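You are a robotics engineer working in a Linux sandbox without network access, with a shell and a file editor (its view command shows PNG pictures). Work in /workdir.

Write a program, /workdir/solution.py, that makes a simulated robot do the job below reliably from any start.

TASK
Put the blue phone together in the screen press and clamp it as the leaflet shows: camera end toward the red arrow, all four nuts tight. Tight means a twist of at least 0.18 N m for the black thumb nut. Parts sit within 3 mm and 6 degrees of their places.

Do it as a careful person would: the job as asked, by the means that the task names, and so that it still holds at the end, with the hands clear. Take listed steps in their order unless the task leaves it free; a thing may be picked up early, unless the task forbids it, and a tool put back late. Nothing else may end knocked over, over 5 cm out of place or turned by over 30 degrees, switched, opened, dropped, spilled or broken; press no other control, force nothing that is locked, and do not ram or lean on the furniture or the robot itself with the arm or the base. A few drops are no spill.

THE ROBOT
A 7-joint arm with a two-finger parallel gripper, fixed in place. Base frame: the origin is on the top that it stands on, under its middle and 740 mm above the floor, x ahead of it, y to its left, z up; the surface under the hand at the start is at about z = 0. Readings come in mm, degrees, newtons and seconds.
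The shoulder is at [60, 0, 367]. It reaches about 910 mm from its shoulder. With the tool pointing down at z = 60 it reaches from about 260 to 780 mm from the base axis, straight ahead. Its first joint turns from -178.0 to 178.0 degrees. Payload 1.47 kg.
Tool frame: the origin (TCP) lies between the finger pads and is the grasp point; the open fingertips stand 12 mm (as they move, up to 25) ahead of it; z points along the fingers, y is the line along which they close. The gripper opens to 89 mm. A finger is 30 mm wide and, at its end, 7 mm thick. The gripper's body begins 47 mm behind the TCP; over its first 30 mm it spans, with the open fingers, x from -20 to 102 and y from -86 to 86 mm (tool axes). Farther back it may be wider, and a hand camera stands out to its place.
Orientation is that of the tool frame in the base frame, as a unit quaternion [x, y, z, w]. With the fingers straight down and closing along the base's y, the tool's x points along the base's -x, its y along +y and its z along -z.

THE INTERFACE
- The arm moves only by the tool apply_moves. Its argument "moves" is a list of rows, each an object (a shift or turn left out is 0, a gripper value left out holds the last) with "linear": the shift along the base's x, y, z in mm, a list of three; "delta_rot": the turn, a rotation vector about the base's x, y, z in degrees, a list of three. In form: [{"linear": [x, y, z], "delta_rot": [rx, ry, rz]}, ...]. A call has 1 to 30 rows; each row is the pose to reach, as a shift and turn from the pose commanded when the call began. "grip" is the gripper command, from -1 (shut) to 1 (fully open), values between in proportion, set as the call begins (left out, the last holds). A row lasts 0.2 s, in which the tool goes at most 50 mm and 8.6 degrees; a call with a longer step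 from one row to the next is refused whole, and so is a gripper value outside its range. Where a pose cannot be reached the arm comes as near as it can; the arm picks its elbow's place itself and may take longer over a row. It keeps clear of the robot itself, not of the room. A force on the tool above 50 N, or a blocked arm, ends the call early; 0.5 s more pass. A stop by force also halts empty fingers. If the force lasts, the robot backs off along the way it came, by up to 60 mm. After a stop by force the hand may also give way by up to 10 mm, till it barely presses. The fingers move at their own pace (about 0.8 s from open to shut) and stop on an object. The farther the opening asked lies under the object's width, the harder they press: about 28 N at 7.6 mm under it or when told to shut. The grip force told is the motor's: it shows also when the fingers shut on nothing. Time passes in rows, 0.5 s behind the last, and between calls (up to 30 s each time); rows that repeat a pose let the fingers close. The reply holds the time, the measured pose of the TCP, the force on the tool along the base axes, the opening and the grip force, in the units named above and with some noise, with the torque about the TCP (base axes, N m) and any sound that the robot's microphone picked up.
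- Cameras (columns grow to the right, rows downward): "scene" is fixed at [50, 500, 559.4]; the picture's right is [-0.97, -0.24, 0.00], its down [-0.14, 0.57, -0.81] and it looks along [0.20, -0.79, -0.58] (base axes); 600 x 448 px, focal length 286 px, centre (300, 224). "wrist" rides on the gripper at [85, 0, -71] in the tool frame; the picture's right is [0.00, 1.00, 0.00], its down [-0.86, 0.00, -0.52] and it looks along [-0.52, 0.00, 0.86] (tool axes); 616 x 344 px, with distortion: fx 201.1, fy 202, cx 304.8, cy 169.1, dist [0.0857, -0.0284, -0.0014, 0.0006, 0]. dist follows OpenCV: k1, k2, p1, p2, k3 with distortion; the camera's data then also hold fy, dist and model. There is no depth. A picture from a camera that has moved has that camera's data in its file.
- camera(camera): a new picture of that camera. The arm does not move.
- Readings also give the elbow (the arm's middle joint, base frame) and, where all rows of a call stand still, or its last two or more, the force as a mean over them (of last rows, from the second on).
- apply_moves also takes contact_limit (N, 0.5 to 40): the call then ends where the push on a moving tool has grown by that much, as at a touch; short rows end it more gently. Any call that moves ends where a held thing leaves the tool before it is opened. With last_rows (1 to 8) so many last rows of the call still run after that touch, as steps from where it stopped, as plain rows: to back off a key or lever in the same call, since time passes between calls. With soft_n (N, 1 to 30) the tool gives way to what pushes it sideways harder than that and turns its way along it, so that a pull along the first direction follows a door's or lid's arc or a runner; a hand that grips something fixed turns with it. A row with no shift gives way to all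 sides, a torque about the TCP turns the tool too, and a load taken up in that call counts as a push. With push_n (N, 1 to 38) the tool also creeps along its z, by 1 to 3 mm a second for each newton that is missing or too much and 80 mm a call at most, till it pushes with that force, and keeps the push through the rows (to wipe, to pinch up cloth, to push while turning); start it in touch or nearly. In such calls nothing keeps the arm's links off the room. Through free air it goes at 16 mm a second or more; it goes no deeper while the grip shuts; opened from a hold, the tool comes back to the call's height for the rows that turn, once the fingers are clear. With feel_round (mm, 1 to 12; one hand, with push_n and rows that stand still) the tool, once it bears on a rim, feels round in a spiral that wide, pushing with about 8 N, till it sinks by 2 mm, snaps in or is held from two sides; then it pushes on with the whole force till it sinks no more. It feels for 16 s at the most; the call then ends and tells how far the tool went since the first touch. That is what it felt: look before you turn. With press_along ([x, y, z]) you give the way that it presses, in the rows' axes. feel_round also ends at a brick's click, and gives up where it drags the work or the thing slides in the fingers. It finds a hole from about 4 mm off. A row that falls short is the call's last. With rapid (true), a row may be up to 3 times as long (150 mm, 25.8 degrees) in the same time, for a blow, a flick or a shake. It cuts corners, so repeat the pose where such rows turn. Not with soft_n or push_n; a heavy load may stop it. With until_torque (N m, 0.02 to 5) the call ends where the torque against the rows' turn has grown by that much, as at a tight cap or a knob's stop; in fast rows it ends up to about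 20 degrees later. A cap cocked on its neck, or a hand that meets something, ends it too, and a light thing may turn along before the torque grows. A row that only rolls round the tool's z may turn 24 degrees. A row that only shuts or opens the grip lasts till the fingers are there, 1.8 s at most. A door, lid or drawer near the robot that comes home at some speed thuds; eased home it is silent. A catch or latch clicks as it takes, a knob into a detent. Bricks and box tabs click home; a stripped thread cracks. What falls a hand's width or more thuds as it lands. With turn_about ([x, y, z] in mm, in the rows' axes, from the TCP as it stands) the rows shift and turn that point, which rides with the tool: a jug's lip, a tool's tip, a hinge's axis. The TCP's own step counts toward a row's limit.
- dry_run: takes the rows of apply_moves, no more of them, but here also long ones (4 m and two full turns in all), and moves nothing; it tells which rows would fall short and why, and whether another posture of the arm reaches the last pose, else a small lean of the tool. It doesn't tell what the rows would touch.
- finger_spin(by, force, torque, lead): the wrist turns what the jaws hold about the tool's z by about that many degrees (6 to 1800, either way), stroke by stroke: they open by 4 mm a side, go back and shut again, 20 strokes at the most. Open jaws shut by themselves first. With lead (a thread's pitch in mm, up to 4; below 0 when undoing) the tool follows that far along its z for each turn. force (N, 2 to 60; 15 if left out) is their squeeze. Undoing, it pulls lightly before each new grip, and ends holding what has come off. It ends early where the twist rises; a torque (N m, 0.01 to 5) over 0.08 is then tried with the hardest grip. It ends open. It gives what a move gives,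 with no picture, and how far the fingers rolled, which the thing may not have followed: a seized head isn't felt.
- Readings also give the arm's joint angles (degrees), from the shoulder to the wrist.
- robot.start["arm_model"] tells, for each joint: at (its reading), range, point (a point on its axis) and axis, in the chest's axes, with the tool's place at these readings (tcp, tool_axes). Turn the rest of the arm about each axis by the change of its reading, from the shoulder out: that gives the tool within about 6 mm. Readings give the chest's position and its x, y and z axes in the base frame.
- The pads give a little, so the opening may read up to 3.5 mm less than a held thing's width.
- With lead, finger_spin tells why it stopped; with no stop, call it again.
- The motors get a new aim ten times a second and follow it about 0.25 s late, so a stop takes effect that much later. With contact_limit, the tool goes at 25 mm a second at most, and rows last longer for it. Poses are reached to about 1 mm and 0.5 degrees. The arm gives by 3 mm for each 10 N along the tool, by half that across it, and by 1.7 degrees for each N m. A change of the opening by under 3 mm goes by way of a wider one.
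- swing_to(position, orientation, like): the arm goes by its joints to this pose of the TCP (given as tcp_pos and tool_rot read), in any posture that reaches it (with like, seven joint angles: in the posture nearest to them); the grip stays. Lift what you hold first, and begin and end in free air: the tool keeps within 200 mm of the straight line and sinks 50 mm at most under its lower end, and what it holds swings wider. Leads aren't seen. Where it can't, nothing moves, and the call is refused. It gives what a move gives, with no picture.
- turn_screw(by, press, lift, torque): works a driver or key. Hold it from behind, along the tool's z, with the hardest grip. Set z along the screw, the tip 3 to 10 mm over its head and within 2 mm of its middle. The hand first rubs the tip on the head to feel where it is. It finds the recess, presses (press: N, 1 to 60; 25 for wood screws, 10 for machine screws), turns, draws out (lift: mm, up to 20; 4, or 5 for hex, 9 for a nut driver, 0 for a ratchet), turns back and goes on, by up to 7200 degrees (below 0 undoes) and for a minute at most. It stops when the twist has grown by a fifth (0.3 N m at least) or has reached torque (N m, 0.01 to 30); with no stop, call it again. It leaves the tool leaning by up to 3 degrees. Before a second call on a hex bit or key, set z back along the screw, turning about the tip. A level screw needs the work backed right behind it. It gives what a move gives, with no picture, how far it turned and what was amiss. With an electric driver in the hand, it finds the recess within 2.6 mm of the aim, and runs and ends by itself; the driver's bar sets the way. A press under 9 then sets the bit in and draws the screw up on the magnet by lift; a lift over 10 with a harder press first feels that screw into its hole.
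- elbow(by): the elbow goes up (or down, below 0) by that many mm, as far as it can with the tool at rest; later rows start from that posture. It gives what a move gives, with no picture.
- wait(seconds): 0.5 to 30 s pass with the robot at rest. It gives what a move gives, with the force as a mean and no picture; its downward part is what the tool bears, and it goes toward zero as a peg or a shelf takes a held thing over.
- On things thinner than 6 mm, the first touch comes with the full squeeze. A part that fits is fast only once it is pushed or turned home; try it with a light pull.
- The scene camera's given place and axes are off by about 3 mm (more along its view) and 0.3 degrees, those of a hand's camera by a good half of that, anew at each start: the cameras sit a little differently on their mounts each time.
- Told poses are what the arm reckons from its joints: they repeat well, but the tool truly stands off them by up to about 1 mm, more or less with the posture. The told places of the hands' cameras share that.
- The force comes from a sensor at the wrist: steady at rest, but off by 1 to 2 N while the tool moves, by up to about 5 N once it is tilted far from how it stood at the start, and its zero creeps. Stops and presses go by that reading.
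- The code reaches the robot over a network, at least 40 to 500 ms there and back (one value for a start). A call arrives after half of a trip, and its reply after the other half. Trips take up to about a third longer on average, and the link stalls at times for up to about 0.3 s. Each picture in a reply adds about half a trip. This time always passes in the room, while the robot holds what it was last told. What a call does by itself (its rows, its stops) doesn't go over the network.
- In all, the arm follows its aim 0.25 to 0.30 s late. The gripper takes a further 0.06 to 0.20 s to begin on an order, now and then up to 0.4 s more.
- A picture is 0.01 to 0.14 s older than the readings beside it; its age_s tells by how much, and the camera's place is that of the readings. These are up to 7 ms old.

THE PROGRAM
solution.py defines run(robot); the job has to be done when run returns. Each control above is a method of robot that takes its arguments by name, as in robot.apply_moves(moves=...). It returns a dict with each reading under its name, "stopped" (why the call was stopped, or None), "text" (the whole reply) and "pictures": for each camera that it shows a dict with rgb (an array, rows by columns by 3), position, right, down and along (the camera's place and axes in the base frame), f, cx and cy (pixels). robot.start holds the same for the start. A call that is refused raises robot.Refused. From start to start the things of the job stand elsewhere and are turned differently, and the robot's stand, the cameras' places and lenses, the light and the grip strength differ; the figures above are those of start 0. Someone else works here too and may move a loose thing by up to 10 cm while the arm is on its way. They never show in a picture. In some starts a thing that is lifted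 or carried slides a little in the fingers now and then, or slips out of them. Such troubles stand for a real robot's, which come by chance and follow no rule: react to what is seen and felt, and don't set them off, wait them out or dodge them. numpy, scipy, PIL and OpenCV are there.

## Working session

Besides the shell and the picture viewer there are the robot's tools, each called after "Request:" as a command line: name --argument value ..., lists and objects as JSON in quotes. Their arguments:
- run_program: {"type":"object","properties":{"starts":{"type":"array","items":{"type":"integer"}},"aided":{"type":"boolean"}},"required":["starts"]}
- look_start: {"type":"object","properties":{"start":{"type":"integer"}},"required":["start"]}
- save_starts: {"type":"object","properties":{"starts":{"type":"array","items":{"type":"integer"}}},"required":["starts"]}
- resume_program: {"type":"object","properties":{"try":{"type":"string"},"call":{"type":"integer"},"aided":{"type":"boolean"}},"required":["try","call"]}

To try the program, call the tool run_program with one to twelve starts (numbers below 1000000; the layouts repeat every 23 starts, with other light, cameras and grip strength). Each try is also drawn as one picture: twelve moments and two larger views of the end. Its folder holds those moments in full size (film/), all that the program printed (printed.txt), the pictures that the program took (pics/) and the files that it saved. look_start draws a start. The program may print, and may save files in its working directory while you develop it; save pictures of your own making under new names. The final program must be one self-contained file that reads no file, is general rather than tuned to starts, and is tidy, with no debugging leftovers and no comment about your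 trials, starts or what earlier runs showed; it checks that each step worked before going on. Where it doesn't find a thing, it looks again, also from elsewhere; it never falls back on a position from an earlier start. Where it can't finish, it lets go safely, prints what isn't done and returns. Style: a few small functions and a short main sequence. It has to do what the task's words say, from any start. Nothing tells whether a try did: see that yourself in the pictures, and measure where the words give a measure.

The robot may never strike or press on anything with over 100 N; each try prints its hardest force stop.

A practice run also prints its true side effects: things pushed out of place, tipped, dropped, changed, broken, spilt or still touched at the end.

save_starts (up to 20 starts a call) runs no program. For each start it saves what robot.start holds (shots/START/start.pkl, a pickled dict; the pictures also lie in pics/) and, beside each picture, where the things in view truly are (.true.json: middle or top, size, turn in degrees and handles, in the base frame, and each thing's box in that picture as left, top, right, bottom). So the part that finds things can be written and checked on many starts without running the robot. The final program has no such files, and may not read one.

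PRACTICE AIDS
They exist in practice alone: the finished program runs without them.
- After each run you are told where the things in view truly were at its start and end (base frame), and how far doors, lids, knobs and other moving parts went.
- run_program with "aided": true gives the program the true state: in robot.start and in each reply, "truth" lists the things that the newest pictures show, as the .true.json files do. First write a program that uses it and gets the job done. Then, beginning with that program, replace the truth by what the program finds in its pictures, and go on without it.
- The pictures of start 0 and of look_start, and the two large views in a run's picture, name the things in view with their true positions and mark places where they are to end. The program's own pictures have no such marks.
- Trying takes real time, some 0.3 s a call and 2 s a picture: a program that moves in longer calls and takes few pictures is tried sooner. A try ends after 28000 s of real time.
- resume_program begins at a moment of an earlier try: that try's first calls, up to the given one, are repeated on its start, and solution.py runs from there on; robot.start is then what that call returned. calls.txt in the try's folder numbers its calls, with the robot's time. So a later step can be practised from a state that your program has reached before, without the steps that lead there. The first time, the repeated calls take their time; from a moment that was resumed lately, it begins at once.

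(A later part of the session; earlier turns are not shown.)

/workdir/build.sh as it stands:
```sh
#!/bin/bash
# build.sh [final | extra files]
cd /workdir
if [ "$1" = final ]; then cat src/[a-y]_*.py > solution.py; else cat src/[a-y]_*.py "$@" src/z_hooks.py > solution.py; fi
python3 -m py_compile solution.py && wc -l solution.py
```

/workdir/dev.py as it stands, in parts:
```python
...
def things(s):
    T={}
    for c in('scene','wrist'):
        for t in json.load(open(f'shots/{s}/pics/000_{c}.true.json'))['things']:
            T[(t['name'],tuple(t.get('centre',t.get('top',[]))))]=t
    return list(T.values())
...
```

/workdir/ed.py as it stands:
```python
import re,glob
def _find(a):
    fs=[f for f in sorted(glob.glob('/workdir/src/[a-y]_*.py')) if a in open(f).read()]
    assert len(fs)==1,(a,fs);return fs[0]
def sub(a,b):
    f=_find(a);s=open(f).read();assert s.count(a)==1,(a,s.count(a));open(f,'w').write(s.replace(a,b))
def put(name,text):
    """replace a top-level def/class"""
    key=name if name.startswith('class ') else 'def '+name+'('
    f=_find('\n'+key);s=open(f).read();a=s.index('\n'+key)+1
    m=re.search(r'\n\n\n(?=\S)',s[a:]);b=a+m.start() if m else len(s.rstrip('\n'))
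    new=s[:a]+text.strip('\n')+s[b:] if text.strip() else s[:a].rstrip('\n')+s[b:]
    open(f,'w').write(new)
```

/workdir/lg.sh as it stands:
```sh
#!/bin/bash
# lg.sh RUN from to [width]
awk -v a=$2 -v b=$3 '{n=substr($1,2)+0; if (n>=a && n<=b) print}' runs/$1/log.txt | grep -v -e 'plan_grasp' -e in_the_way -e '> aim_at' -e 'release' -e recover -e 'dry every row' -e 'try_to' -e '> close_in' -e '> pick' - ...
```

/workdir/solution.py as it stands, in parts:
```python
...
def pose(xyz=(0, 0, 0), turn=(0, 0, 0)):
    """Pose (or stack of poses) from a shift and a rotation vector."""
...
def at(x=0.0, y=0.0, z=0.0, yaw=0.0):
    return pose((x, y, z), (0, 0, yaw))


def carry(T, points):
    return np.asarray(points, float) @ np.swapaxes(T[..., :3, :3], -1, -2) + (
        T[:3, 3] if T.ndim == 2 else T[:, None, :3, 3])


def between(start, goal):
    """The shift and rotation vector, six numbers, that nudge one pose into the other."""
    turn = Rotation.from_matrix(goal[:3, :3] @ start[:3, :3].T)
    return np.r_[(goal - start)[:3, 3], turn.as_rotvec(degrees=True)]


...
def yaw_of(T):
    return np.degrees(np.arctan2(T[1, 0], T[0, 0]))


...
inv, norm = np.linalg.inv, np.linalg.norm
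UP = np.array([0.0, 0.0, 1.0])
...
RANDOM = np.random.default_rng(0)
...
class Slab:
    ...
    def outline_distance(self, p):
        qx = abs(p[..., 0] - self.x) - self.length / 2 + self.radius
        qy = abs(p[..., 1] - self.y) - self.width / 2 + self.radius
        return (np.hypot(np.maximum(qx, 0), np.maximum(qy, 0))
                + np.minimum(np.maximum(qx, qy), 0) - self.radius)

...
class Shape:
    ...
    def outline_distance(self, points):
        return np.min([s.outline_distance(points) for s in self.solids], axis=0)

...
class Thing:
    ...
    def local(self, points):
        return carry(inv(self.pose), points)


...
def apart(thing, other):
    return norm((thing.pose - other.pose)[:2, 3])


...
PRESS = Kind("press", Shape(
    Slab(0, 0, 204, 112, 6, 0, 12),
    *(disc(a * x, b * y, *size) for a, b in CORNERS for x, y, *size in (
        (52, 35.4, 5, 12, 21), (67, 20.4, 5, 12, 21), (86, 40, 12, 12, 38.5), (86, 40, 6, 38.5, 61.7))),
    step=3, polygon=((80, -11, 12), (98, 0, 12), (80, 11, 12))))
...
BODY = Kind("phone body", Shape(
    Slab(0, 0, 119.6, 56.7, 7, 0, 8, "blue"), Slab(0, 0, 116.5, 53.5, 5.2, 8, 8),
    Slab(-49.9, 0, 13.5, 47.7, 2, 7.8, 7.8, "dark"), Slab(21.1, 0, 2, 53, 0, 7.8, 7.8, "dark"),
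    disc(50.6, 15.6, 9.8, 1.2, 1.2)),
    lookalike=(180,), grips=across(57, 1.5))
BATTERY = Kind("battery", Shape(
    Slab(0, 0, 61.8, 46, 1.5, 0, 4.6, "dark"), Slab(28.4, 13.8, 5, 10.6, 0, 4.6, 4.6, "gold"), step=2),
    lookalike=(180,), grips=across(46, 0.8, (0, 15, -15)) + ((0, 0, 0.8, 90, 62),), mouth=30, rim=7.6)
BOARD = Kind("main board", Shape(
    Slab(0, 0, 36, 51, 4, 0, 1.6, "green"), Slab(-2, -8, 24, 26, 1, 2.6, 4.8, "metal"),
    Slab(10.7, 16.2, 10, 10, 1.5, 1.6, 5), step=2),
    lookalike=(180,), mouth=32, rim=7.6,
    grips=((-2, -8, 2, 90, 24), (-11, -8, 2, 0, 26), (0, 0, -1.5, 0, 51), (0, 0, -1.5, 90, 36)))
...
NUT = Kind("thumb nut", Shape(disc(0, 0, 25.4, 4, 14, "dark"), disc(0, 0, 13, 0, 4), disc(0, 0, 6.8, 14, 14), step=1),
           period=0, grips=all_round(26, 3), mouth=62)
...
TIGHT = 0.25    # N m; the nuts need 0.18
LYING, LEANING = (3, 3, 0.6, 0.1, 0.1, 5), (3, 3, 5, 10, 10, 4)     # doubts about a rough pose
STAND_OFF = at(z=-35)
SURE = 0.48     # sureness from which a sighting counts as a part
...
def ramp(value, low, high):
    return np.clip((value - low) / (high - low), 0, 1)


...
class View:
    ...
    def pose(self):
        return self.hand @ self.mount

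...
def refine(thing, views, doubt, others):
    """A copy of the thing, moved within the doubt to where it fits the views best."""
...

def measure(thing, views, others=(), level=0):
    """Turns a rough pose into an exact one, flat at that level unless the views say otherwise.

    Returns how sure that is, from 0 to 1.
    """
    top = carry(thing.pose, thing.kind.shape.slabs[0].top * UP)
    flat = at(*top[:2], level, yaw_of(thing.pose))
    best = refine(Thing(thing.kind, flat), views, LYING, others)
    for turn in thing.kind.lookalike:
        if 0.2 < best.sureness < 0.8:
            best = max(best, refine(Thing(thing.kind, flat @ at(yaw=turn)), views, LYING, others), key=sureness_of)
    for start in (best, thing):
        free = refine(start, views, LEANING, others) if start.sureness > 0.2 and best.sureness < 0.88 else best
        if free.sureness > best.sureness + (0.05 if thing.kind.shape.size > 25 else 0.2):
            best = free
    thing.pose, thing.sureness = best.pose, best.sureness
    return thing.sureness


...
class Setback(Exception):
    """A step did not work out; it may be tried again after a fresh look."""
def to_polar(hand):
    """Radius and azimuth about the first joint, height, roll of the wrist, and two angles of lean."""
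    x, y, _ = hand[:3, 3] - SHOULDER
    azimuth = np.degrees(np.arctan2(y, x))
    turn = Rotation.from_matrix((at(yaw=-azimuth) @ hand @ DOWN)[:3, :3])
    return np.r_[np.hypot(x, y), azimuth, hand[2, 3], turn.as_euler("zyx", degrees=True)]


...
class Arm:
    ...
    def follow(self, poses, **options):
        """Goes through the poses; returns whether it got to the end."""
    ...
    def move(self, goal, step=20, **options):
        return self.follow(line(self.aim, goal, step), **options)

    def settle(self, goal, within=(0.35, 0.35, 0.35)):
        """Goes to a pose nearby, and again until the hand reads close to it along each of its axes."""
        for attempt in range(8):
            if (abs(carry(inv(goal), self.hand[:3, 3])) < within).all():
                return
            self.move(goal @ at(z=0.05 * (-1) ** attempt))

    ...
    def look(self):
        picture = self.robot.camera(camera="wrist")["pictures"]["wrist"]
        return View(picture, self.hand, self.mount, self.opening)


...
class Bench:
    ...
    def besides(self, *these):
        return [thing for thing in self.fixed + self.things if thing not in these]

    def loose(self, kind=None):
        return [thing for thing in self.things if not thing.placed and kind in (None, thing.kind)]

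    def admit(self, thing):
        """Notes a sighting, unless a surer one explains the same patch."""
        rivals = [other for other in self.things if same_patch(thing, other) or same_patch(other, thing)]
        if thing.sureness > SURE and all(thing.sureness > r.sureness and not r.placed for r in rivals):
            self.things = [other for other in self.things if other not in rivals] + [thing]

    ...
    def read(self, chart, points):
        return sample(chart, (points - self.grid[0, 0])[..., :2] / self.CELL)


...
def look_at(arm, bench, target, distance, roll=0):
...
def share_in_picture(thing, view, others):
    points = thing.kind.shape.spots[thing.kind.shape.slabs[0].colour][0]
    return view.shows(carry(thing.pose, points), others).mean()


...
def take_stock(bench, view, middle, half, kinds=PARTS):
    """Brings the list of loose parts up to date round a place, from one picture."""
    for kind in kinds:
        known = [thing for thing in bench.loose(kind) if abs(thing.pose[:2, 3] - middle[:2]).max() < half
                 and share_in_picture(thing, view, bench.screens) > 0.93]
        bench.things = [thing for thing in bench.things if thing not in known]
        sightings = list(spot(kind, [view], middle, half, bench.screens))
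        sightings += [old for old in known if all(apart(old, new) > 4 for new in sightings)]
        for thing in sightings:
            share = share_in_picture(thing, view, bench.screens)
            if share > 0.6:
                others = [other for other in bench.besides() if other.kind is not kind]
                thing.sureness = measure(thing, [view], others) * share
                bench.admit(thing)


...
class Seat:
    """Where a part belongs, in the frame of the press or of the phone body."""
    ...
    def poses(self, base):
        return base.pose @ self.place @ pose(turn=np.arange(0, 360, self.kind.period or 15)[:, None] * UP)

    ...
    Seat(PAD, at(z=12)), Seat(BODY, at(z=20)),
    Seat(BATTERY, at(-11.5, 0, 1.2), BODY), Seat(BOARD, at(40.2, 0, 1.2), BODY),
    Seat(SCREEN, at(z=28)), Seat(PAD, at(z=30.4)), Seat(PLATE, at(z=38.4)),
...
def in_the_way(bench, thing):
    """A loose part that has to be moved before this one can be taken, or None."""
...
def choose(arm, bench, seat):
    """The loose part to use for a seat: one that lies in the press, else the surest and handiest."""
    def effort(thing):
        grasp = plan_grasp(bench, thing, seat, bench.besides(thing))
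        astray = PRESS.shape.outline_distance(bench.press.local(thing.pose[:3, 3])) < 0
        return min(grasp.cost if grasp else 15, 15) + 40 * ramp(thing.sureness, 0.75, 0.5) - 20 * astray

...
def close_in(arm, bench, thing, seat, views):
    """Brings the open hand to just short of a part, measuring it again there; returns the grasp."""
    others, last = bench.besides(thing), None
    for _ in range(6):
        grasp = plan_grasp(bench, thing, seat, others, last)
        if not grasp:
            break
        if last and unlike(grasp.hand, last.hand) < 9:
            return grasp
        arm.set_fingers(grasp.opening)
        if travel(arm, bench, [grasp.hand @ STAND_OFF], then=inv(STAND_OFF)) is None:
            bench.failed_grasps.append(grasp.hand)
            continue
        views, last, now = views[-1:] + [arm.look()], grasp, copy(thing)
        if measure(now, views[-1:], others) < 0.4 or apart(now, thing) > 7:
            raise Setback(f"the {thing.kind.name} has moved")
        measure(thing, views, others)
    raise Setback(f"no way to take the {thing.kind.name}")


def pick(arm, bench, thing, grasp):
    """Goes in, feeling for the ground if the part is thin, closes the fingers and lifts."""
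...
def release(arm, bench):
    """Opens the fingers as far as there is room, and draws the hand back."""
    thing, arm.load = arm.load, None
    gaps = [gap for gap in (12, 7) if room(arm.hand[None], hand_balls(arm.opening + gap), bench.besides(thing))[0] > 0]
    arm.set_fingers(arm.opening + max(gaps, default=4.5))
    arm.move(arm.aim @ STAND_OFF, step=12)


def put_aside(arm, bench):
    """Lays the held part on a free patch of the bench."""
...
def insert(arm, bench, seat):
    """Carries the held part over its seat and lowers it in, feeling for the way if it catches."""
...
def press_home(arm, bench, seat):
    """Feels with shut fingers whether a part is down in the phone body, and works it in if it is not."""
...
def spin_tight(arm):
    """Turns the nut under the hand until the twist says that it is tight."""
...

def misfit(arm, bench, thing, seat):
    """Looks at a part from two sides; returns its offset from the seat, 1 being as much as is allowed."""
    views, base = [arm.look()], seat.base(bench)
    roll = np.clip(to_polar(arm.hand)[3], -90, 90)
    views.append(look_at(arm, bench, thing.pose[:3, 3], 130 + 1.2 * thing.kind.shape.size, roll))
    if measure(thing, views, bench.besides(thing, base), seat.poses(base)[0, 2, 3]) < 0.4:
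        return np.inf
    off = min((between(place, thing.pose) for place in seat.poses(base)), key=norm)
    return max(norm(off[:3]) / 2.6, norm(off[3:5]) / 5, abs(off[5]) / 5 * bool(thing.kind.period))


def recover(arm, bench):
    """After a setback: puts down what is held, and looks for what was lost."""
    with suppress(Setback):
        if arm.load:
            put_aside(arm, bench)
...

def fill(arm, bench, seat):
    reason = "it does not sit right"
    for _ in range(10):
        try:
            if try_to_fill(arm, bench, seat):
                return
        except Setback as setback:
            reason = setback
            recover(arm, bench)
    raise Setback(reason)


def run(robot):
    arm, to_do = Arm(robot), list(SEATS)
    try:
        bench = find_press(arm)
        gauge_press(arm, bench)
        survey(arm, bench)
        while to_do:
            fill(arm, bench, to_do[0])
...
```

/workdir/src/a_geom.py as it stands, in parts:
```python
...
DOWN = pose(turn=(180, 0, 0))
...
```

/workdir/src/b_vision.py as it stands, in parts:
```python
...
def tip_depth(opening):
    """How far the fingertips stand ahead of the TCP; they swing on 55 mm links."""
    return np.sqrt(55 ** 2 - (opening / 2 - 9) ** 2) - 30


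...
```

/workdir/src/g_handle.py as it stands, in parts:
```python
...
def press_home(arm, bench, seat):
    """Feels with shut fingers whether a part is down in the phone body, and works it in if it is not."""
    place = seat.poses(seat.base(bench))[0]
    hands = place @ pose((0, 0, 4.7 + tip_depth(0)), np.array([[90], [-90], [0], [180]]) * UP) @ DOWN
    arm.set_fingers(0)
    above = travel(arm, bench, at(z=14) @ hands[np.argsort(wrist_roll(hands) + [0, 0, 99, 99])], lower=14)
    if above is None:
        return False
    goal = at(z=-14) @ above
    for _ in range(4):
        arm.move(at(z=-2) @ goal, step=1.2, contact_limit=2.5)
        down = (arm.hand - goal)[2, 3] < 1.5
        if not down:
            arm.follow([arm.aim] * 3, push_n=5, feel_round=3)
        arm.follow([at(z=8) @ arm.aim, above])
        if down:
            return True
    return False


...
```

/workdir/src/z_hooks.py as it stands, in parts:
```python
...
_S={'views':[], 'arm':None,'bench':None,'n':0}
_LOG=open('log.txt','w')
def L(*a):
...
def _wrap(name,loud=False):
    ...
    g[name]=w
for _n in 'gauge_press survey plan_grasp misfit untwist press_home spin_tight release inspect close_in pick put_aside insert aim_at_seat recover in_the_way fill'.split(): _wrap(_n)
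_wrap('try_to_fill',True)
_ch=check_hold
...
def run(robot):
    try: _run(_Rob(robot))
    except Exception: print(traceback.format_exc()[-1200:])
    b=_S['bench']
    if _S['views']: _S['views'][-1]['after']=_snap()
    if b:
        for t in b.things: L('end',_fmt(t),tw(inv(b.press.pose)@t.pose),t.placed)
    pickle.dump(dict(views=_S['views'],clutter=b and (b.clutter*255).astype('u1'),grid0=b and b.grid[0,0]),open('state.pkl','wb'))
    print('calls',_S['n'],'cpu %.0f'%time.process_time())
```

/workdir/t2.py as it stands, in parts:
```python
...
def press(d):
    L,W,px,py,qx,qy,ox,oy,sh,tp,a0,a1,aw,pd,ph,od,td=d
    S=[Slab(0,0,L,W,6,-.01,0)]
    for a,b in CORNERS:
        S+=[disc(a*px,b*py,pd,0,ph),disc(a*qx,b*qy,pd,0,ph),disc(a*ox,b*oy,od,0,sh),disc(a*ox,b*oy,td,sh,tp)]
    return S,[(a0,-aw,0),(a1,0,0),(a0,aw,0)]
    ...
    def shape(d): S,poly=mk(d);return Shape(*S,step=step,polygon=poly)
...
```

```bash
cd /workdir && tail -32 runs/017_start1/log.txt | cut -c1-170; tail -24 runs/017_start3/log.txt | cut -c1-170
```

```text
[427] > close_in   battery(189.6,-386.1,47.9 y-93.0 t15.0)s0.69 {kind=battery place=(-11.5,0.0,1.2 y0.0 t0.0) holder=phone body} [] 
[427] > plan_grasp  battery(189.6,-386.1,47.9 y-93.0 t15.0)s0.69 {kind=battery place=(-11.5,0.0,1.2 y0.0 t0.0) holder=phone body} [press(190.6,-404.3,-0.0 y-90.0 t0.0)s0.
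[427] < plan_grasp {hand=(194.8,-389.5,71.1 y-93.0 t15.0) width=46 opening=58 direct=True cost=0.00} battery(189.6,-386.1,47.9 y-93.0 t15.0)s0.69 cpu 0.1
[428]     apply_moves 3 {'grip': 0.3} 833.9 [175.1, -321.8, 86.8] F [-0.2, -0.3, 0.0] op 58.0 0.0 j7 78.3 el 639.1 
[430]     apply_moves 9 {} 836.7 [202.4, -393.6, 105.1] F [-0.8, 0.0, 0.2] op 58.0 0.0 j7 49.9 el 606.1 
[431]     elbow 0 {'by': 200} 837.9 [202.8, -394.4, 105.2] F [-1.1, -0.2, 0.2] op 58.0 0.0 j7 45.5 el 611.9 
[432]    look (212.1,-489.1,162.2 y178.6 t40.9)
[432] ! close_in Setback('the battery has moved')
[432] ! try_to_fill Setback('the battery has moved')
[432] > recover   
[432] < recover None cpu 0.0
[432] ! fill Setback(Setback('the battery has moved'))
[432] end plate(335.6,-409.0,0.0 y90.1 t0.0)s0.80 (4.7,145.0,-0.0 y-180.0 t0.0) False
[432] end screen(113.3,-673.9,2.8 y-3.6 t5.1)s0.86 (269.6,-77.3,2.8 y86.4 t5.1) False
[432] end board(309.2,-629.4,-0.0 y-109.0 t0.0)s0.65 (225.2,118.6,-0.0 y-19.1 t0.0) False
[432] end nut(189.2,-569.3,-0.0 y0.0 t0.0)s0.75 (165.0,-1.4,0.0 y90.0 t0.0) False
[432] end nut(382.5,-691.3,0.0 y0.0 t0.0)s0.75 (287.1,191.9,0.0 y90.0 t0.0) False
[432] end nut(449.4,-705.3,-0.1 y0.0 t0.0)s0.79 (301.1,258.8,-0.1 y90.0 t0.0) False
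[432] end block(217.3,-463.5,11.7 y-90.4 t0.0)s0.65 (59.2,26.7,11.7 y-0.4 t0.0) True
[432] end block(162.5,-345.3,11.9 y90.7 t0.0)s0.60 (-58.9,-28.0,11.9 y-179.3 t0.0) True
[432] end pad(283.7,-124.0,-0.5 y15.0 t0.0)s0.83 (-280.3,93.2,-0.5 y105.0 t0.0) False
[432] end block(162.7,-463.7,11.8 y179.8 t0.0)s0.56 (59.4,-27.9,11.8 y-90.2 t0.0) True
[432] end block(217.7,-346.0,11.6 y-0.5 t0.0)s0.55 (-58.3,27.2,11.6 y89.5 t0.0) True
[432] end buffer(383.5,-125.4,-0.1 y0.0 t0.0)s0.88 (-278.9,193.0,-0.1 y90.0 t0.0) False
[432] end buffer(324.0,-219.6,-0.1 y-0.0 t0.0)s0.91 (-184.6,133.5,-0.1 y90.0 t0.0) False
[432] end pad(189.9,-404.7,11.6 y90.1 t0.0)s0.91 (0.4,-0.7,11.6 y-179.9 t0.0) True
[432] end buffer(141.5,-177.3,0.0 y-0.0 t0.0)s0.89 (-226.9,-49.0,0.0 y90.0 t0.0) False
[432] end body(190.4,-405.1,19.8 y-90.1 t0.0)s0.63 (0.8,-0.2,19.8 y-0.1 t0.0) True
[432] end nut(119.6,-478.7,0.0 y-0.0 t0.0)s0.66 (74.5,-71.0,0.0 y90.0 t0.0) False
[432] end body(193.6,-399.6,0.0 y-90.1 t0.0)s0.72 (-4.6,3.0,0.0 y-0.1 t0.0) False
[432] end battery(189.6,-386.1,47.9 y-93.0 t15.0)s0.69 (-18.2,-0.9,47.9 y-3.1 t15.0) False
[432] end buffer(99.1,-363.6,-0.1 y0.0 t0.0)s0.89 (-40.7,-91.4,-0.1 y90.0 t0.0) False
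[391]     apply_moves 30 {} 812.7 [248.2, 127.5, 98.1] F [0.3, -0.6, 0.3] op 40.0 0.1 j7 175.4 el 340.1 
[391] ! inspect Setback('the arm did not arrive: None')
[391] ! try_to_fill Setback('the arm did not arrive: None')
[391] > recover   
[391] < recover None cpu 0.0
[391] ! fill Setback(Setback('the arm did not arrive: None'))
[391] end plate(389.4,178.6,0.3 y82.1 t0.0)s0.83 (-33.1,149.5,0.3 y172.0 t0.0) False
[391] end nut(292.0,5.3,-0.1 y-0.0 t0.0)s0.86 (140.0,51.9,-0.0 y89.9 t0.0) False
[391] end screen(227.6,-100.6,3.5 y3.5 t1.8)s0.86 (245.9,-12.7,3.5 y93.4 t1.8) False
[391] end battery(391.8,8.2,0.1 y-97.1 t0.0)s0.70 (137.2,151.7,0.1 y-7.2 t0.0) False
[391] end board(372.0,-95.2,4.0 y-85.3 t5.0)s0.50 (240.6,131.8,4.0 y4.7 t5.0) False
[391] end nut(507.5,-148.9,-0.0 y0.0 t0.0)s0.84 (294.5,267.3,0.0 y89.9 t0.0) False
[391] end nut(434.3,-65.5,0.0 y0.0 t0.0)s0.82 (211.0,194.2,0.0 y89.9 t0.0) False
[391] end nut(447.8,-158.8,0.0 y-0.0 t0.0)s0.65 (304.3,207.5,0.1 y89.9 t0.0) False
[391] end pad(263.6,399.0,-0.5 y1.5 t0.0)s0.96 (-253.7,24.0,-0.6 y91.5 t0.0) False
[391] end block(267.9,86.1,11.8 y-89.1 t0.0)s0.70 (59.2,27.9,11.8 y0.8 t0.0) True
[391] end pad(241.6,307.7,-0.6 y166.3 t0.0)s0.90 (-162.4,1.9,-0.7 y-103.8 t0.0) False
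[391] end block(212.7,203.7,12.2 y90.0 t0.0)s0.61 (-58.5,-27.2,12.2 y179.9 t0.0) True
[391] end buffer(438.9,405.9,-0.1 y0.0 t0.0)s0.90 (-260.4,199.3,-0.1 y89.9 t0.0) False
[391] end buffer(353.0,324.8,-0.1 y0.0 t0.0)s0.92 (-179.4,113.3,-0.1 y89.9 t0.0) False
[391] end buffer(119.7,251.9,-0.0 y0.0 t0.0)s0.91 (-106.8,-120.0,-0.0 y89.9 t0.0) False
[391] end block(30.7,365.4,-0.2 y2.1 t0.0)s0.86 (-220.4,-209.0,-0.2 y92.1 t0.0) False
[391] end block(212.3,85.7,12.0 y-179.8 t0.2)s0.77 (59.5,-27.7,12.0 y-89.9 t0.2) False
[391] end buffer(73.2,448.3,-0.1 y0.0 t0.0)s0.96 (-303.3,-166.3,-0.1 y89.9 t0.0) False
```

```bash
cd /workdir && cat > e1.py <<'EOF'
from ed import *
sub('''        for attempt in range(8):
            if (abs(carry(inv(goal), self.hand[:3, 3])) < within).all():
                return
            self.move(goal @ at(z=0.05 * (-1) ** attempt))''','''        for _ in range(6):
            if (abs(carry(inv(goal), self.hand[:3, 3])) < within).all():
                return
            self.follow([goal @ at(z=-1.5), goal])''')
sub("Seat(BATTERY, at(-11.5, 0, 1.2), BODY), Seat(BOARD, at(40.2, 0, 1.2), BODY)","Seat(BATTERY, at(-13.8, 0, 1.5), BODY), Seat(BOARD, at(39.4, 0, 1.5), BODY)")
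sub('''    def admit(self, thing):''','''    def on_press(self, thing):
        return PRESS.shape.outline_distance(self.press.local(thing.pose[:3, 3])) < 0

    def admit(self, thing):''')
sub('''def measure(thing, views, others=(), level=0):
    """Turns a rough pose into an exact one, flat at that level unless the views say otherwise.

    Returns how sure that is, from 0 to 1.
    """
    top = carry(thing.pose, thing.kind.shape.slabs[0].top * UP)
    flat = at(*top[:2], level, yaw_of(thing.pose))''','''def measure(thing, views, others=()):
    """Turns a rough pose into an exact one, flat unless the views say otherwise; returns how sure it is."""
    top, level = carry(thing.pose, thing.kind.shape.slabs[0].top * UP), thing.pose[2, 3]
    flat = at(*top[:2], level * (level > 11), yaw_of(thing.pose))''')
sub('''                 and share_in_picture(thing, view, bench.screens) > 0.93]''','''                 and share_in_picture(thing, view, bench.screens) > 0.93 and not bench.on_press(thing)]''')
sub("            if share > 0.6:","            if share > 0.6 and not bench.on_press(thing):")
put('inspect','''
def look_down_on(arm, bench, thing):
    roll = np.clip(to_polar(arm.hand)[3], -60, 60) + RANDOM.uniform(-25, 25)
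    return look_at(arm, bench, thing.pose[:3, 3], 130 + 1.2 * thing.kind.shape.size, roll)


def inspect(arm, bench, thing):
    """Looks down on where a part was last seen; returns the view, and the part as it lies now."""
    view, found = look_down_on(arm, bench, thing), thing
    if not bench.on_press(thing):
        take_stock(bench, view, thing.pose[:3, 3] * (1 - UP), 125)
        found = min(bench.loose(thing.kind), key=lambda other: apart(thing, other), default=None)
    if not found or apart(thing, found) > 20:
        raise Setback(f"the {thing.kind.name} is not where it was")
    if measure(found, [view], bench.besides(found)) < SURE:
        bench.things.remove(found)
        raise Setback(f"that is no {thing.kind.name}")
    return view, found
''')
sub('''        astray = PRESS.shape.outline_distance(bench.press.local(thing.pose[:3, 3])) < 0
''','')
sub('''        return min(grasp.cost if grasp else 15, 15) + 40 * ramp(thing.sureness, 0.75, 0.5) - 20 * astray''','''        doubt = ramp(thing.sureness, 0.75, 0.5)
        return min(grasp.cost if grasp else 15, 15) + 40 * doubt - 100 * bench.on_press(thing)''')
sub('''        views, last, now = views[-1:] + [arm.look()], grasp, copy(thing)
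        if measure(now, views[-1:], others) < 0.4 or apart(now, thing) > 7:
            raise Setback(f"the {thing.kind.name} has moved")
        measure(thing, views, others)
''','''        views, last = views[-1:] + [arm.look()], grasp
        if measure(thing, views, others) < SURE or refine(thing, views[-1:], STILL, others).sureness < 0.4:
            raise Setback(f"the {thing.kind.name} has moved")
''')
sub("LYING, LEANING = (3, 3, 0.6, 0.1, 0.1, 5), (3, 3, 5, 10, 10, 4)     # doubts about a rough pose","STILL, LYING, LEANING = (0.3,) * 6, (3, 3, 0.6, 0.1, 0.1, 5), (3, 3, 5, 10, 10, 4)     # doubts about a pose")
put('misfit','''
def misfit(arm, bench, thing, seat):
    """Looks at a part from two sides; returns its offset from the seat, 1 being as much as is allowed."""
    views, base = [arm.look(), look_down_on(arm, bench, thing)], seat.base(bench)
    if measure(thing, views, bench.besides(thing, base)) < 0.4:
        return np.inf
    off = min((between(place, thing.pose) for place in seat.poses(base)), key=norm)
    return max(norm(off[:3]) / 2.6, norm(off[3:5]) / 5, abs(off[5]) / 5 * bool(thing.kind.period))


def is_seated(arm, bench, thing, seat):
    if seat.holder is BODY:
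        return misfit(arm, bench, thing, seat) < 2.5 and press_home(arm, bench, seat)
    return misfit(arm, bench, thing, seat) < 1
''')
put('recover','''
def find_fallen(arm, bench):
    middle = arm.lost.pose[:3, 3] * (1 - UP)
    bench.things.remove(arm.lost)
    arm.lost = None
    arm.move(arm.aim @ STAND_OFF)
    take_stock(bench, look_at(arm, bench, middle, 260), middle, 160)
''')
put('try_to_fill','''
def bring(arm, bench, thing, seat):
    """Takes a part to its seat, or else one step nearer: to a handier place, or clear of its neighbour."""
    view, thing = inspect(arm, bench, thing)
    blocker = in_the_way(bench, thing)
    if blocker:
        view, thing = inspect(arm, bench, blocker)
    grasp = close_in(arm, bench, thing, None if blocker else seat, [view])
    pick(arm, bench, thing, grasp)
    if not grasp.direct:
        return put_aside(arm, bench)
    insert(arm, bench, seat)
    if seat.kind is NUT:
        arm.load = None
        spin_tight(arm)
    else:
        release(arm, bench)
    thing.pose[2, 3] = seat.poses(seat.base(bench))[0, 2, 3]
''')
put('fill','''
def fill(arm, bench, seat):
    """Gets a part into a seat, going by what is seen after each step and each setback."""
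    reason = "it does not sit right"
    for _ in range(12):
        try:
            if arm.load:
                put_aside(arm, bench)
            if arm.lost:
                find_fallen(arm, bench)
            thing = choose(arm, bench, seat)
            if bench.on_press(thing) and is_seated(arm, bench, thing, seat):
                thing.placed = True
                return
            bring(arm, bench, thing, seat)
        except Setback as setback:
            reason = setback
    raise Setback(reason)
''')
EOF
python3 e1.py && python3 - <<'EOF'
s=open('/workdir/src/z_hooks.py').read()
s=s.replace("aim_at_seat recover in_the_way fill","aim_at_seat find_fallen in_the_way fill")
s=s.replace("_wrap('try_to_fill',True)","""_si=Setback.__init__
def _si2(s,m):
    _si(s,m)
    if isinstance(m,str) and 'no place to look' not in m: print(f"[{_S['n']}]",m)
Setback.__init__=_si2""")
s=s.replace("print('calls',_S['n'],'cpu %.0f'%time.process_time())","print('calls',_S['n'],'pics',len(_S['views']),'cpu %.0f'%time.process_time(),'wall %.0f'%(time.time()-_T0))").replace("_LOG=open","_T0=time.time();_LOG=open")
open('/workdir/src/z_hooks.py','w').write(s)
EOF
./build.sh && python3 -m pyflakes solution.py | head
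```

```text
1493 solution.py
python3.13: No module named pyflakes
```

```bash
cd /workdir && python3 - <<'EOF'
from ed import *
sub('''    place = seat.poses(seat.base(bench))[0]
    hands = place @ pose((0, 0, 4.7 + tip_depth(0)), np.array([[90], [-90], [0], [180]]) * UP) @ DOWN''','''    top = seat.poses(seat.base(bench))[0] @ at(z=seat.kind.shape.rim[:, 2].max())
    hands = top @ pose(tip_depth(0) * UP, np.array([[90], [-90], [0], [180]]) * UP) @ DOWN''')
EOF
./build.sh
```

```text
1493 solution.py
```

Request:
run_program --starts '[1,2]' --aided true

```text
start 1: the program ran to its end; ended at 1864 s after 799 calls; force stops 0; side effects: none; picture: runs/019_start1/film.png
truly, at the start (base frame, mm): cream corner block middle [269.0, -227.0, 11.0], turned 143.0 degrees; cream corner block middle [215.0, -218.0, 11.0], turned 5.0 degrees; cream corner block middle [481.0, -146.0, 11.0], turned -124.0 degrees; cream corner block middle [409.0, -175.0, 11.0], turned 133.0 degrees; red press pad middle [45.0, -247.0, 4.0], turned 65.0 degrees; red press pad middle [284.0, -124.0, 4.0], turned 15.0 degrees; blue phone body middle [5.0, -459.0, 4.0], turned 118.0 degrees; small main board middle [309.0, -632.0, 11.0], turned -107.0 degrees; slim black battery middle [351.0, -557.0, 8.0], turned -91.0 degrees; white touch screen middle [113.0, -675.0, 7.0], turned -4.0 degrees; clear press plate middle [335.0, -410.0, 16.0], turned -90.0 degrees; yellow buffer middle [384.0, -126.0, 5.0], turned -41.0 degrees; yellow buffer middle [142.0, -177.0, 5.0], turned -117.0 degrees; yellow buffer middle [324.0, -220.0, 5.0], turned -152.0 degrees; yellow buffer middle [99.0, -364.0, 5.0], turned -67.0 degrees; black thumb nut middle [119.0, -480.0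, 7.0], turned -169.0 degrees
truly, at the end (base frame, mm): cream corner block middle [163.0, -346.0, 23.0], turned 90.0 degrees; cream corner block middle [218.0, -346.0, 23.0], turned 0.0 degrees; cream corner block middle [218.0, -464.0, 23.0], turned -90.0 degrees; cream corner block middle [163.0, -464.0, 23.0], turned -180.0 degrees; red press pad middle [191.0, -405.0, 34.0], turned 90.0 degrees; red press pad middle [190.0, -404.0, 16.0], turned -90.0 degrees; blue phone body middle [191.0, -405.0, 24.0], turned -90.0 degrees; white touch screen middle [190.0, -406.0, 29.0], turned -90.0 degrees; clear press plate middle [190.0, -405.0, 54.0], turned -90.0 degrees; yellow buffer middle [230.0, -492.0, 51.0], turned -116.0 degrees; yellow buffer middle [230.0, -318.0, 51.0], turned 119.0 degrees; yellow buffer middle [150.0, -319.0, 51.0], turned 103.0 degrees; yellow buffer middle [150.0, -491.0, 51.0], turned 8.0 degrees; black thumb nut middle [150.0, -319.0, 62.0], turned 46.0 degrees; black thumb nut middle [448.0, -707.0, 7.0], turned 81.0 degrees; black thumb nut middle [230.0, -491.0, 62.0], turned -162.0 degrees
[268] the press pad has moved
[443] the press pad is not where it was
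Not done: thumb nut, thumb nut, thumb nut (no place to look from).
calls 799 pics 157 cpu 477 wall 1851

start 2: the program ran to its end; ended at 2505 s after 908 calls; force stops 0; side effects: none; picture: runs/019_start2/film.png
truly, at the start (base frame, mm): cream corner block middle [356.0, -102.0, 11.0], turned 59.0 degrees; cream corner block middle [384.0, -240.0, 11.0], turned 83.0 degrees; cream corner block middle [418.0, -61.0, 11.0], turned 108.0 degrees; cream corner block middle [482.0, -129.0, 11.0], turned -129.0 degrees; red press pad middle [225.0, -246.0, 4.0], turned -5.0 degrees; red press pad middle [236.0, -113.0, 4.0], turned -5.0 degrees; blue phone body middle [231.0, -573.0, 4.0], turned 89.0 degrees; small main board middle [346.0, -661.0, 9.0], turned -89.0 degrees; slim black battery middle [310.0, -573.0, 11.0], turned -75.0 degrees; white touch screen middle [195.0, -655.0, 10.0], turned 1.0 degrees; clear press plate middle [338.0, -414.0, 16.0], turned -88.0 degrees; yellow buffer middle [257.0, -361.0, 5.0], turned -106.0 degrees; yellow buffer middle [339.0, -210.0, 5.0], turned -4.0 degrees; yellow buffer middle [50.0, -311.0, 5.0], turned -8.0 degrees; yellow buffer middle [414.0, -123.0, 5.0], turned 32.0 degrees; black thumb nut middle [42.0, -489.0, 7.0], turned -96.0 degrees
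truly, at the end (base frame, mm): cream corner block middle [162.0, -346.0, 23.0], turned 91.0 degrees; cream corner block middle [274.0, -407.0, 9.0], turned 91.0 degrees; cream corner block middle [163.0, -464.0, 23.0], turned 180.0 degrees; cream corner block middle [217.0, -464.0, 23.0], turned -90.0 degrees; red press pad middle [225.0, -246.0, 4.0], turned -5.0 degrees; red press pad middle [236.0, -113.0, 4.0], turned -5.0 degrees; blue phone body middle [231.0, -573.0, 4.0], turned 89.0 degrees; small main board middle [346.0, -661.0, 9.0], turned -89.0 degrees; slim black battery middle [310.0, -573.0, 11.0], turned -75.0 degrees; white touch screen middle [195.0, -655.0, 10.0], turned 1.0 degrees; clear press plate middle [338.0, -414.0, 16.0], turned -88.0 degrees; yellow buffer middle [257.0, -361.0, 5.0], turned -106.0 degrees; yellow buffer middle [339.0, -210.0, 5.0], turned -4.0 degrees; yellow buffer middle [50.0, -311.0, 5.0], turned -8.0 degrees; yellow buffer middle [414.0, -123.0, 5.0], turned 32.0 degrees; black thumb nut middle [42.0, -489.0, 7.0], turned -96.0 degrees
[224] the corner block slipped out of the fingers
[233] something is in the way of the hand
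[250] the corner block slipped out of the fingers
[328] no corner block is to be seen
[399] no corner block is to be seen
[473] no corner block is to be seen
[545] no corner block is to be seen
[615] no corner block is to be seen
[686] no corner block is to be seen
[759] no corner block is to be seen
[835] no corner block is to be seen
[908] no corner block is to be seen
Not done: corner block, corner block, press pad, phone body, battery, main board, touch screen, press pad, press plate, buffer, buffer, buffer, buffer, thumb nut, thumb nut, thumb nut, thumb nut (no corner block is to be seen).
calls 908 pics 258 cpu 1589 wall 2981
```

```bash
cd /workdir; grep -n '> fill\|< fill\|< misfit\|^\[[0-9]*\] !' runs/019_start1/log.txt | cut -c1-150 | sed 's/place=.*//' | tail -62
```

```text
127:[150] > fill   {kind=corner block 
189:[176] < misfit 0.29 block(217.7,-462.7,11.7 y-89.8 t0.0)s0.69 cpu 1.5
190:[176] < fill None cpu 11.1
191:[176] > fill   {kind=corner block 
249:[202] < misfit 0.22 block(163.1,-345.6,11.5 y90.4 t0.0)s0.65 cpu 1.4
250:[202] < fill None cpu 8.8
251:[202] > fill   {kind=corner block 
309:[231] < misfit 0.37 block(162.7,-463.1,11.9 y178.2 t0.0)s0.63 cpu 1.7
310:[231] < fill None cpu 9.2
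311:[231] > fill   {kind=corner block 
363:[259] < misfit 0.19 block(218.0,-345.1,11.8 y-0.4 t0.0)s0.53 cpu 1.4
364:[259] < fill None cpu 7.1
365:[259] > fill   {kind=press pad 
386:[268] ! close_in Setback('the press pad has moved')
447:[301] < misfit 0.50 pad(189.9,-403.3,11.6 y-90.2 t0.0)s0.92 cpu 0.4
448:[301] < fill None cpu 11.5
449:[301] > fill   {kind=phone body 
499:[327] < misfit 0.43 body(190.8,-405.4,19.7 y-89.9 t0.0)s0.61 cpu 1.4
500:[327] < fill None cpu 10.4
501:[327] > fill   {kind=battery 
557:[359] < misfit 0.26 battery(191.4,-391.2,21.3 y-89.2 t0.0)s0.57 cpu 1.3
566:[366] < fill None cpu 13.4
567:[366] > fill   {kind=main board 
631:[406] < misfit 0.28 board(190.4,-444.4,21.6 y-88.8 t0.0)s0.59 cpu 1.6
639:[412] < fill None cpu 12.1
640:[412] > fill   {kind=touch screen 
692:[440] < misfit 0.42 screen(190.2,-404.9,27.0 y-89.8 t0.0)s0.89 cpu 0.7
693:[440] < fill None cpu 10.4
694:[440] > fill   {kind=press pad 
700:[443] ! inspect Setback('the press pad is not where it was')
815:[554] < misfit 0.34 pad(190.9,-405.1,30.1 y90.3 t0.0)s0.85 cpu 0.7
816:[554] < fill None cpu 126.1
817:[554] > fill   {kind=press plate 
870:[583] < misfit 0.24 plate(190.7,-404.0,38.0 y90.1 t0.0)s0.77 cpu 0.9
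871:[583] < fill None cpu 6.6
872:[583] > fill   {kind=buffer 
934:[609] < misfit 0.31 buffer(230.7,-491.1,46.5 y-74.8 t0.0)s0.72 cpu 0.7
935:[609] < fill None cpu 10.4
936:[609] > fill   {kind=buffer 
993:[634] < misfit 0.31 buffer(150.7,-319.0,46.7 y-104.8 t0.0)s0.74 cpu 0.6
994:[634] < fill None cpu 7.9
995:[634] > fill   {kind=buffer 
1048:[659] < misfit 0.06 buffer(150.6,-490.4,46.4 y75.2 t0.0)s0.77 cpu 0.7
1049:[659] < fill None cpu 8.2
1050:[659] > fill   {kind=buffer 
1139:[707] < misfit 0.34 buffer(229.9,-317.6,46.5 y-134.5 t0.0)s0.71 cpu 0.6
1140:[707] < fill None cpu 15.2
1141:[707] > fill   {kind=thumb nut 
1214:[743] < misfit 0.16 nut(230.6,-490.2,55.0 y-75.0 t0.0)s0.61 cpu 0.8
1215:[743] < fill None cpu 15.3
1216:[743] > fill   {kind=thumb nut 
1317:[790] ! misfit Setback('no place to look from')
1326:[791] ! misfit Setback('no place to look from')
1335:[792] ! misfit Setback('no place to look from')
1344:[793] ! misfit Setback('no place to look from')
1353:[794] ! misfit Setback('no place to look from')
1362:[795] ! misfit Setback('no place to look from')
1371:[796] ! misfit Setback('no place to look from')
1380:[797] ! misfit Setback('no place to look from')
1389:[798] ! misfit Setback('no place to look from')
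1398:[799] ! misfit Setback('no place to look from')
1399:[799] ! fill Setback(Setback('no place to look from'))
```

View /workdir/runs/019_start1/film.png

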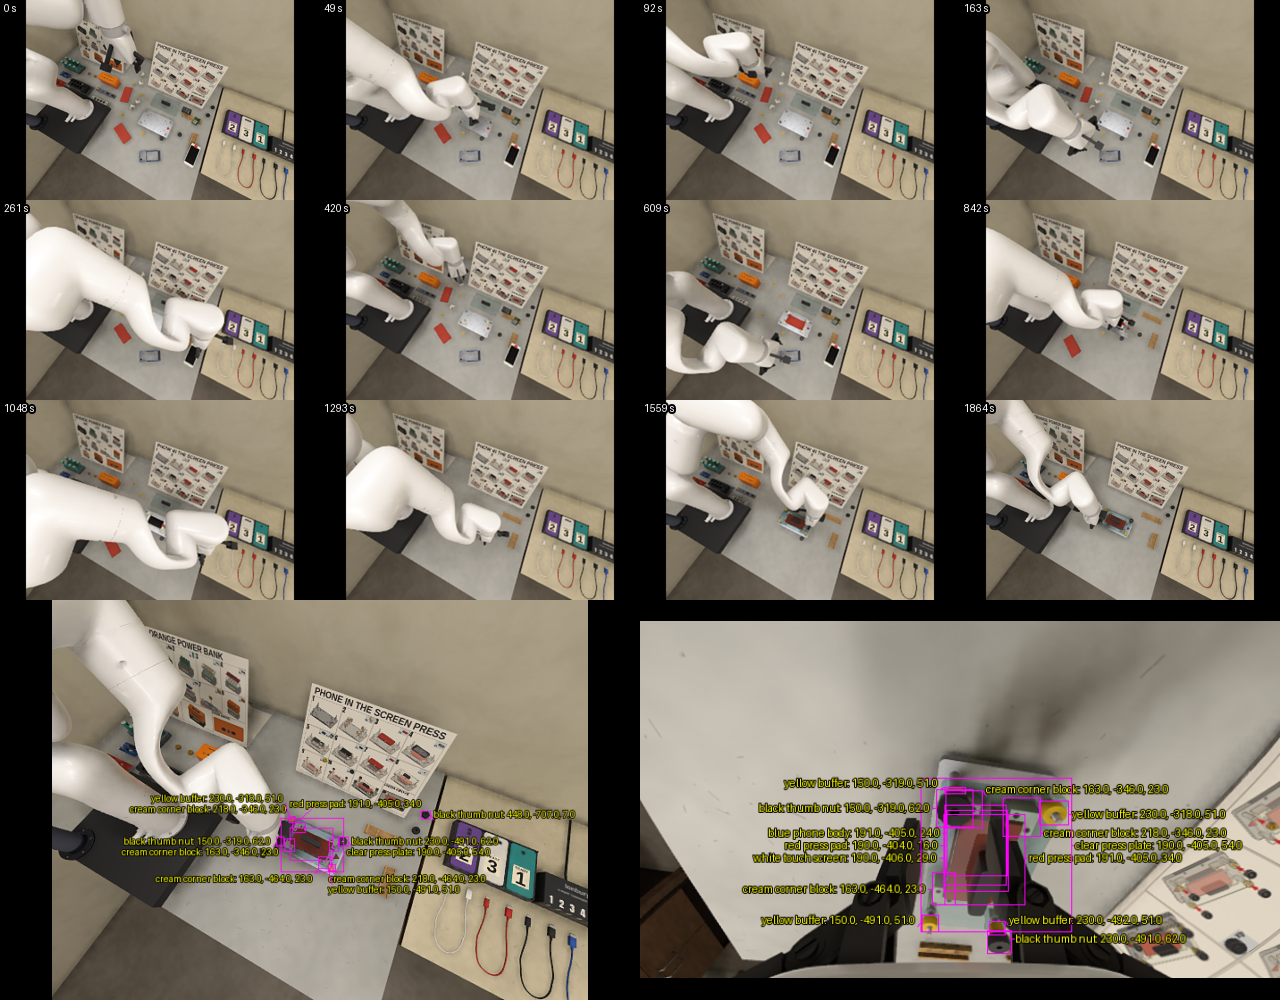

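```bash
cd /workdir && ./lg.sh 019_start1 722 743 170; echo; ./lg.sh 019_start1 776 791 170; echo; ./lg.sh 019_start1 440 444 170;  ./lg.sh 019_start1 262 270 170
```

```text
[722] mv 2 {} 1420.2 [188.2,-569.3,27.6] F [-0.7,-1.1,0.4] op 38.0 0.1 j57 -3 -74 
[723] mv 2 {} 1421.3 [188.2,-569.5,27.7] F [-0.3,-1.1,0.3] op 38.0 0.1 j57 -3 -74 
[724] mv 2 {} 1422.4 [188.2,-569.5,27.9] F [-0.4,-0.8,0.2] op 38.0 0.1 j57 -3 -74 
[725] mv 2 {} 1423.5 [188.1,-569.5,28.0] F [-0.5,-1.0,0.3] op 38.0 0.0 j57 -3 -74 
[726] mv 3 {'grip': -0.64} 1425.4 [188.1,-569.5,28.0] F [-0.3,-0.9,0.4] op 26.0 24.6 j57 -3 -74 
[727] mv 3 {} 1426.7 [188.1,-569.7,41.4] F [-0.6,-0.7,0.6] op 26.0 24.2 j57 -3 -74 
[727] < pick None nut(187.7,-569.7,13.3 y-0.2 t0.2)s0.66
[729] mv 17 {} 1431.2 [230.5,-490.6,113.7] F [-0.2,-0.8,0.5] op 26.0 24.9 j57 11 -3 
[730] mv 1 {'cl': 6} 1432.5 [230.6,-490.8,98.7] F [-0.7,-0.9,0.2] op 26.0 24.4 j57 11 -3 
[731] look (252.1,-573.3,169.4 y-164.9 t31.2)
[731] hold (-0.3,-0.0,28.1 y0.0 t0.0) change [-0.4 -0.1 0. -0. 0. 0. ]
[731] < aim_at_seat (230.5,-491.3,83.5 y-74.9 t0.0)
[732] mv 1 {'cl': 6} 1433.8 [231.2,-491.9,96.0] F [-0.5,-0.8,0.2] op 26.0 24.1 j57 11 -3 
[733] mv 8 {'cl': 4} 1435.6 [230.6,-490.8,89.4] F [-0.3,-0.5,0.7] op 25.5 24.2 j57 12 -4 row 5: touch
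[733] > spin_tight 
[734] finger_spin 0 {'by': 1800,'lead': 1.0,'torque': 0.25} 1498.2 [230.0,-490.2,86.8] F [-0.5,-0.9,0.0] op 38.5 0.0 j57 54 158 fingers rolled: 1090.0; strokes: 7
[735] finger_spin 0 {'by': 1800,'lead': 1.0,'torque': 0.25} 1558.9 [230.1,-490.8,84.9] F [-0.5,-0.8,0.7] op 38.5 0.0 j57 55 159 fingers rolled: 900.0; strokes: 6
[736] finger_spin 0 {'by': 1800,'lead': 1.0,'torque': 0.25} 1592.0 [230.1,-491.2,84.3] F [-0.7,-0.6,0.4] op 38.7 0.1 j57 27 14 fingers rolled: 183.0; strokes: 4; stopped:
[737] mv 3 {} 1593.3 [229.8,-490.1,119.8] F [-0.9,-0.9,0.7] op 38.7 0.2 j57 24 16 
[737] < spin_tight True
[738] look (207.5,-572.1,190.9 y166.0 t30.9)
[740] mv 6 {} 1600.9 [247.6,-425.9,112.2] F [-1.0,-0.6,0.0] op 38.7 0.1 j57 18 28 
[741] elbow 0 {'by': 200} 1602.2 [247.4,-426.1,110.9] F [-0.5,-0.5,0.0] op 38.7 0.0 j57 3 39 
[743] look (232.0,-490.2,199.9 y167.4 t17.4)
[743] < misfit 0.16 nut(230.6,-490.2,55.0 y-75.0 t0.0)s0.61

[776] mv 2 {} 1675.6 [94.6,-542.3,28.2] F [-0.6,-0.8,0.4] op 38.0 0.2 j57 -14 -106 
[777] mv 2 {} 1676.7 [94.6,-542.3,28.3] F [-0.6,-0.6,0.3] op 38.0 0.0 j57 -14 -106 
[778] mv 3 {'grip': -0.64} 1678.5 [94.4,-542.5,27.4] F [-0.8,-0.7,0.1] op 25.5 24.5 j57 -14 -106 
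[779] mv 3 {} 1679.8 [94.9,-541.8,41.7] F [-0.4,-1.3,-0.1] op 25.5 24.5 j57 -14 -106 
[779] < pick None nut(94.7,-542.0,14.3 y0.0 t0.2)s0.71
[781] mv 23 {} 1685.6 [151.0,-318.5,113.8] F [-0.8,-0.6,0.3] op 25.5 24.5 j57 0 0 
[782] mv 1 {'cl': 6} 1686.9 [151.0,-318.4,98.5] F [-0.5,-0.8,0.2] op 25.5 24.3 j57 1 0 
[783] look (173.1,-400.5,169.6 y-164.5 t31.0)
[783] hold (-0.2,0.0,27.4 y30.0 t0.0) change [-0.8 -0. 0. -0. 0. -0. ]
[783] true [150.0,-318.0,78.0] 71.0 0 [71.0,85.0] mine (150.6,-317.5,71.0 y-104.6 t0.3)
[783] < aim_at_seat (150.6,-319.3,82.9 y-74.9 t0.0)
[784] mv 1 {'cl': 6} 1688.2 [150.9,-319.0,95.5] F [-0.5,-0.8,0.4] op 25.5 24.3 j57 1 0 
[785] mv 8 {'cl': 4} 1689.9 [150.4,-318.9,88.7] F [-0.9,-1.0,0.7] op 25.5 24.2 j57 2 -1 row 5: touch
[785] > spin_tight 
[786] finger_spin 0 {'by': 1800,'lead': 1.0,'torque': 0.25} 1753.0 [149.4,-318.9,85.7] F [-0.2,-1.0,0.4] op 38.5 0.2 j57 56 159 fingers rolled: 1100.0; strokes: 7
[787] finger_spin 0 {'by': 1800,'lead': 1.0,'torque': 0.25} 1813.7 [149.7,-318.9,83.9] F [-0.8,-0.9,0.0] op 38.5 0.0 j57 61 156 fingers rolled: 900.0; strokes: 6
[788] finger_spin 0 {'by': 1800,'lead': 1.0,'torque': 0.25} 1848.7 [149.9,-318.9,83.6] F [-0.4,-0.9,0.2] op 38.7 0.1 j57 59 142 fingers rolled: 174.0; strokes: 4; stopped
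[789] mv 3 {} 1850.1 [150.0,-318.7,118.7] F [-0.6,-0.9,-0.3] op 38.7 0.1 j57 47 151 
[789] < spin_tight True
[790] look (135.7,-235.3,190.2 y10.0 t30.7)
[790] ! misfit Setback('no place to look from')
[791] look (135.7,-235.3,190.2 y10.0 t30.7)
[791] ! misfit Setback('no place to look from')

[440] look (186.9,-406.2,233.9 y162.2 t17.7)
[440] < misfit 0.42 screen(190.2,-404.9,27.0 y-89.8 t0.0)s0.89
[442] mv 16 {} 860.3 [105.3,-257.9,115.9] F [-1.3,0.1,0.1] op 88.9 0.0 j57 -25 130 
[443] look (42.7,-257.8,207.3 y91.0 t15.3)
[443] ! inspect Setback('the press pad is not where it was')
[443] > survey 
[444] dry would fall short: row 11,12,13,14 (row 11: joint 2,7 at its end (1 is at the shoulder); short by 1.0 mm and 32.0 degrees; another posture of the arm reaches the
[262] elbow 0 {'by': 200} 536.9 [107.8,-250.8,117.2] F [-0.8,0.4,0.2] op 88.9 0.0 j57 -12 111 
[263] look (45.8,-268.0,207.3 y101.0 t16.7)
[263] < inspect [ pad(45.4,-247.6,-0.4 y64.9 t0.0)s0.98] pad(45.5,-246.7,-0.2 y64.7 t0.0)s0.97
[264] mv 3 {'grip': 0.55} 542.1 [107.8,-250.9,117.3] F [-0.7,0.3,0.0] op 68.9 0.0 j57 -12 111 
[266] mv 14 {} 545.9 [45.2,-248.4,73.0] F [0.2,-0.2,0.3] op 68.9 0.1 j57 -25 38 
[267] mv 1 {'cl': 6} 547.2 [45.4,-247.8,57.8] F [-0.1,-0.2,0.3] op 68.9 0.1 j57 -50 57 
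[268] look (8.9,-324.8,128.6 y155.3 t31.2)
[268] ! close_in Setback('the press pad has moved')
[270] mv 14 {} 551.8 [303.2,-73.3,115.4] F [-0.2,0.0,0.0] op 68.9 0.1 j57 4 100 
```

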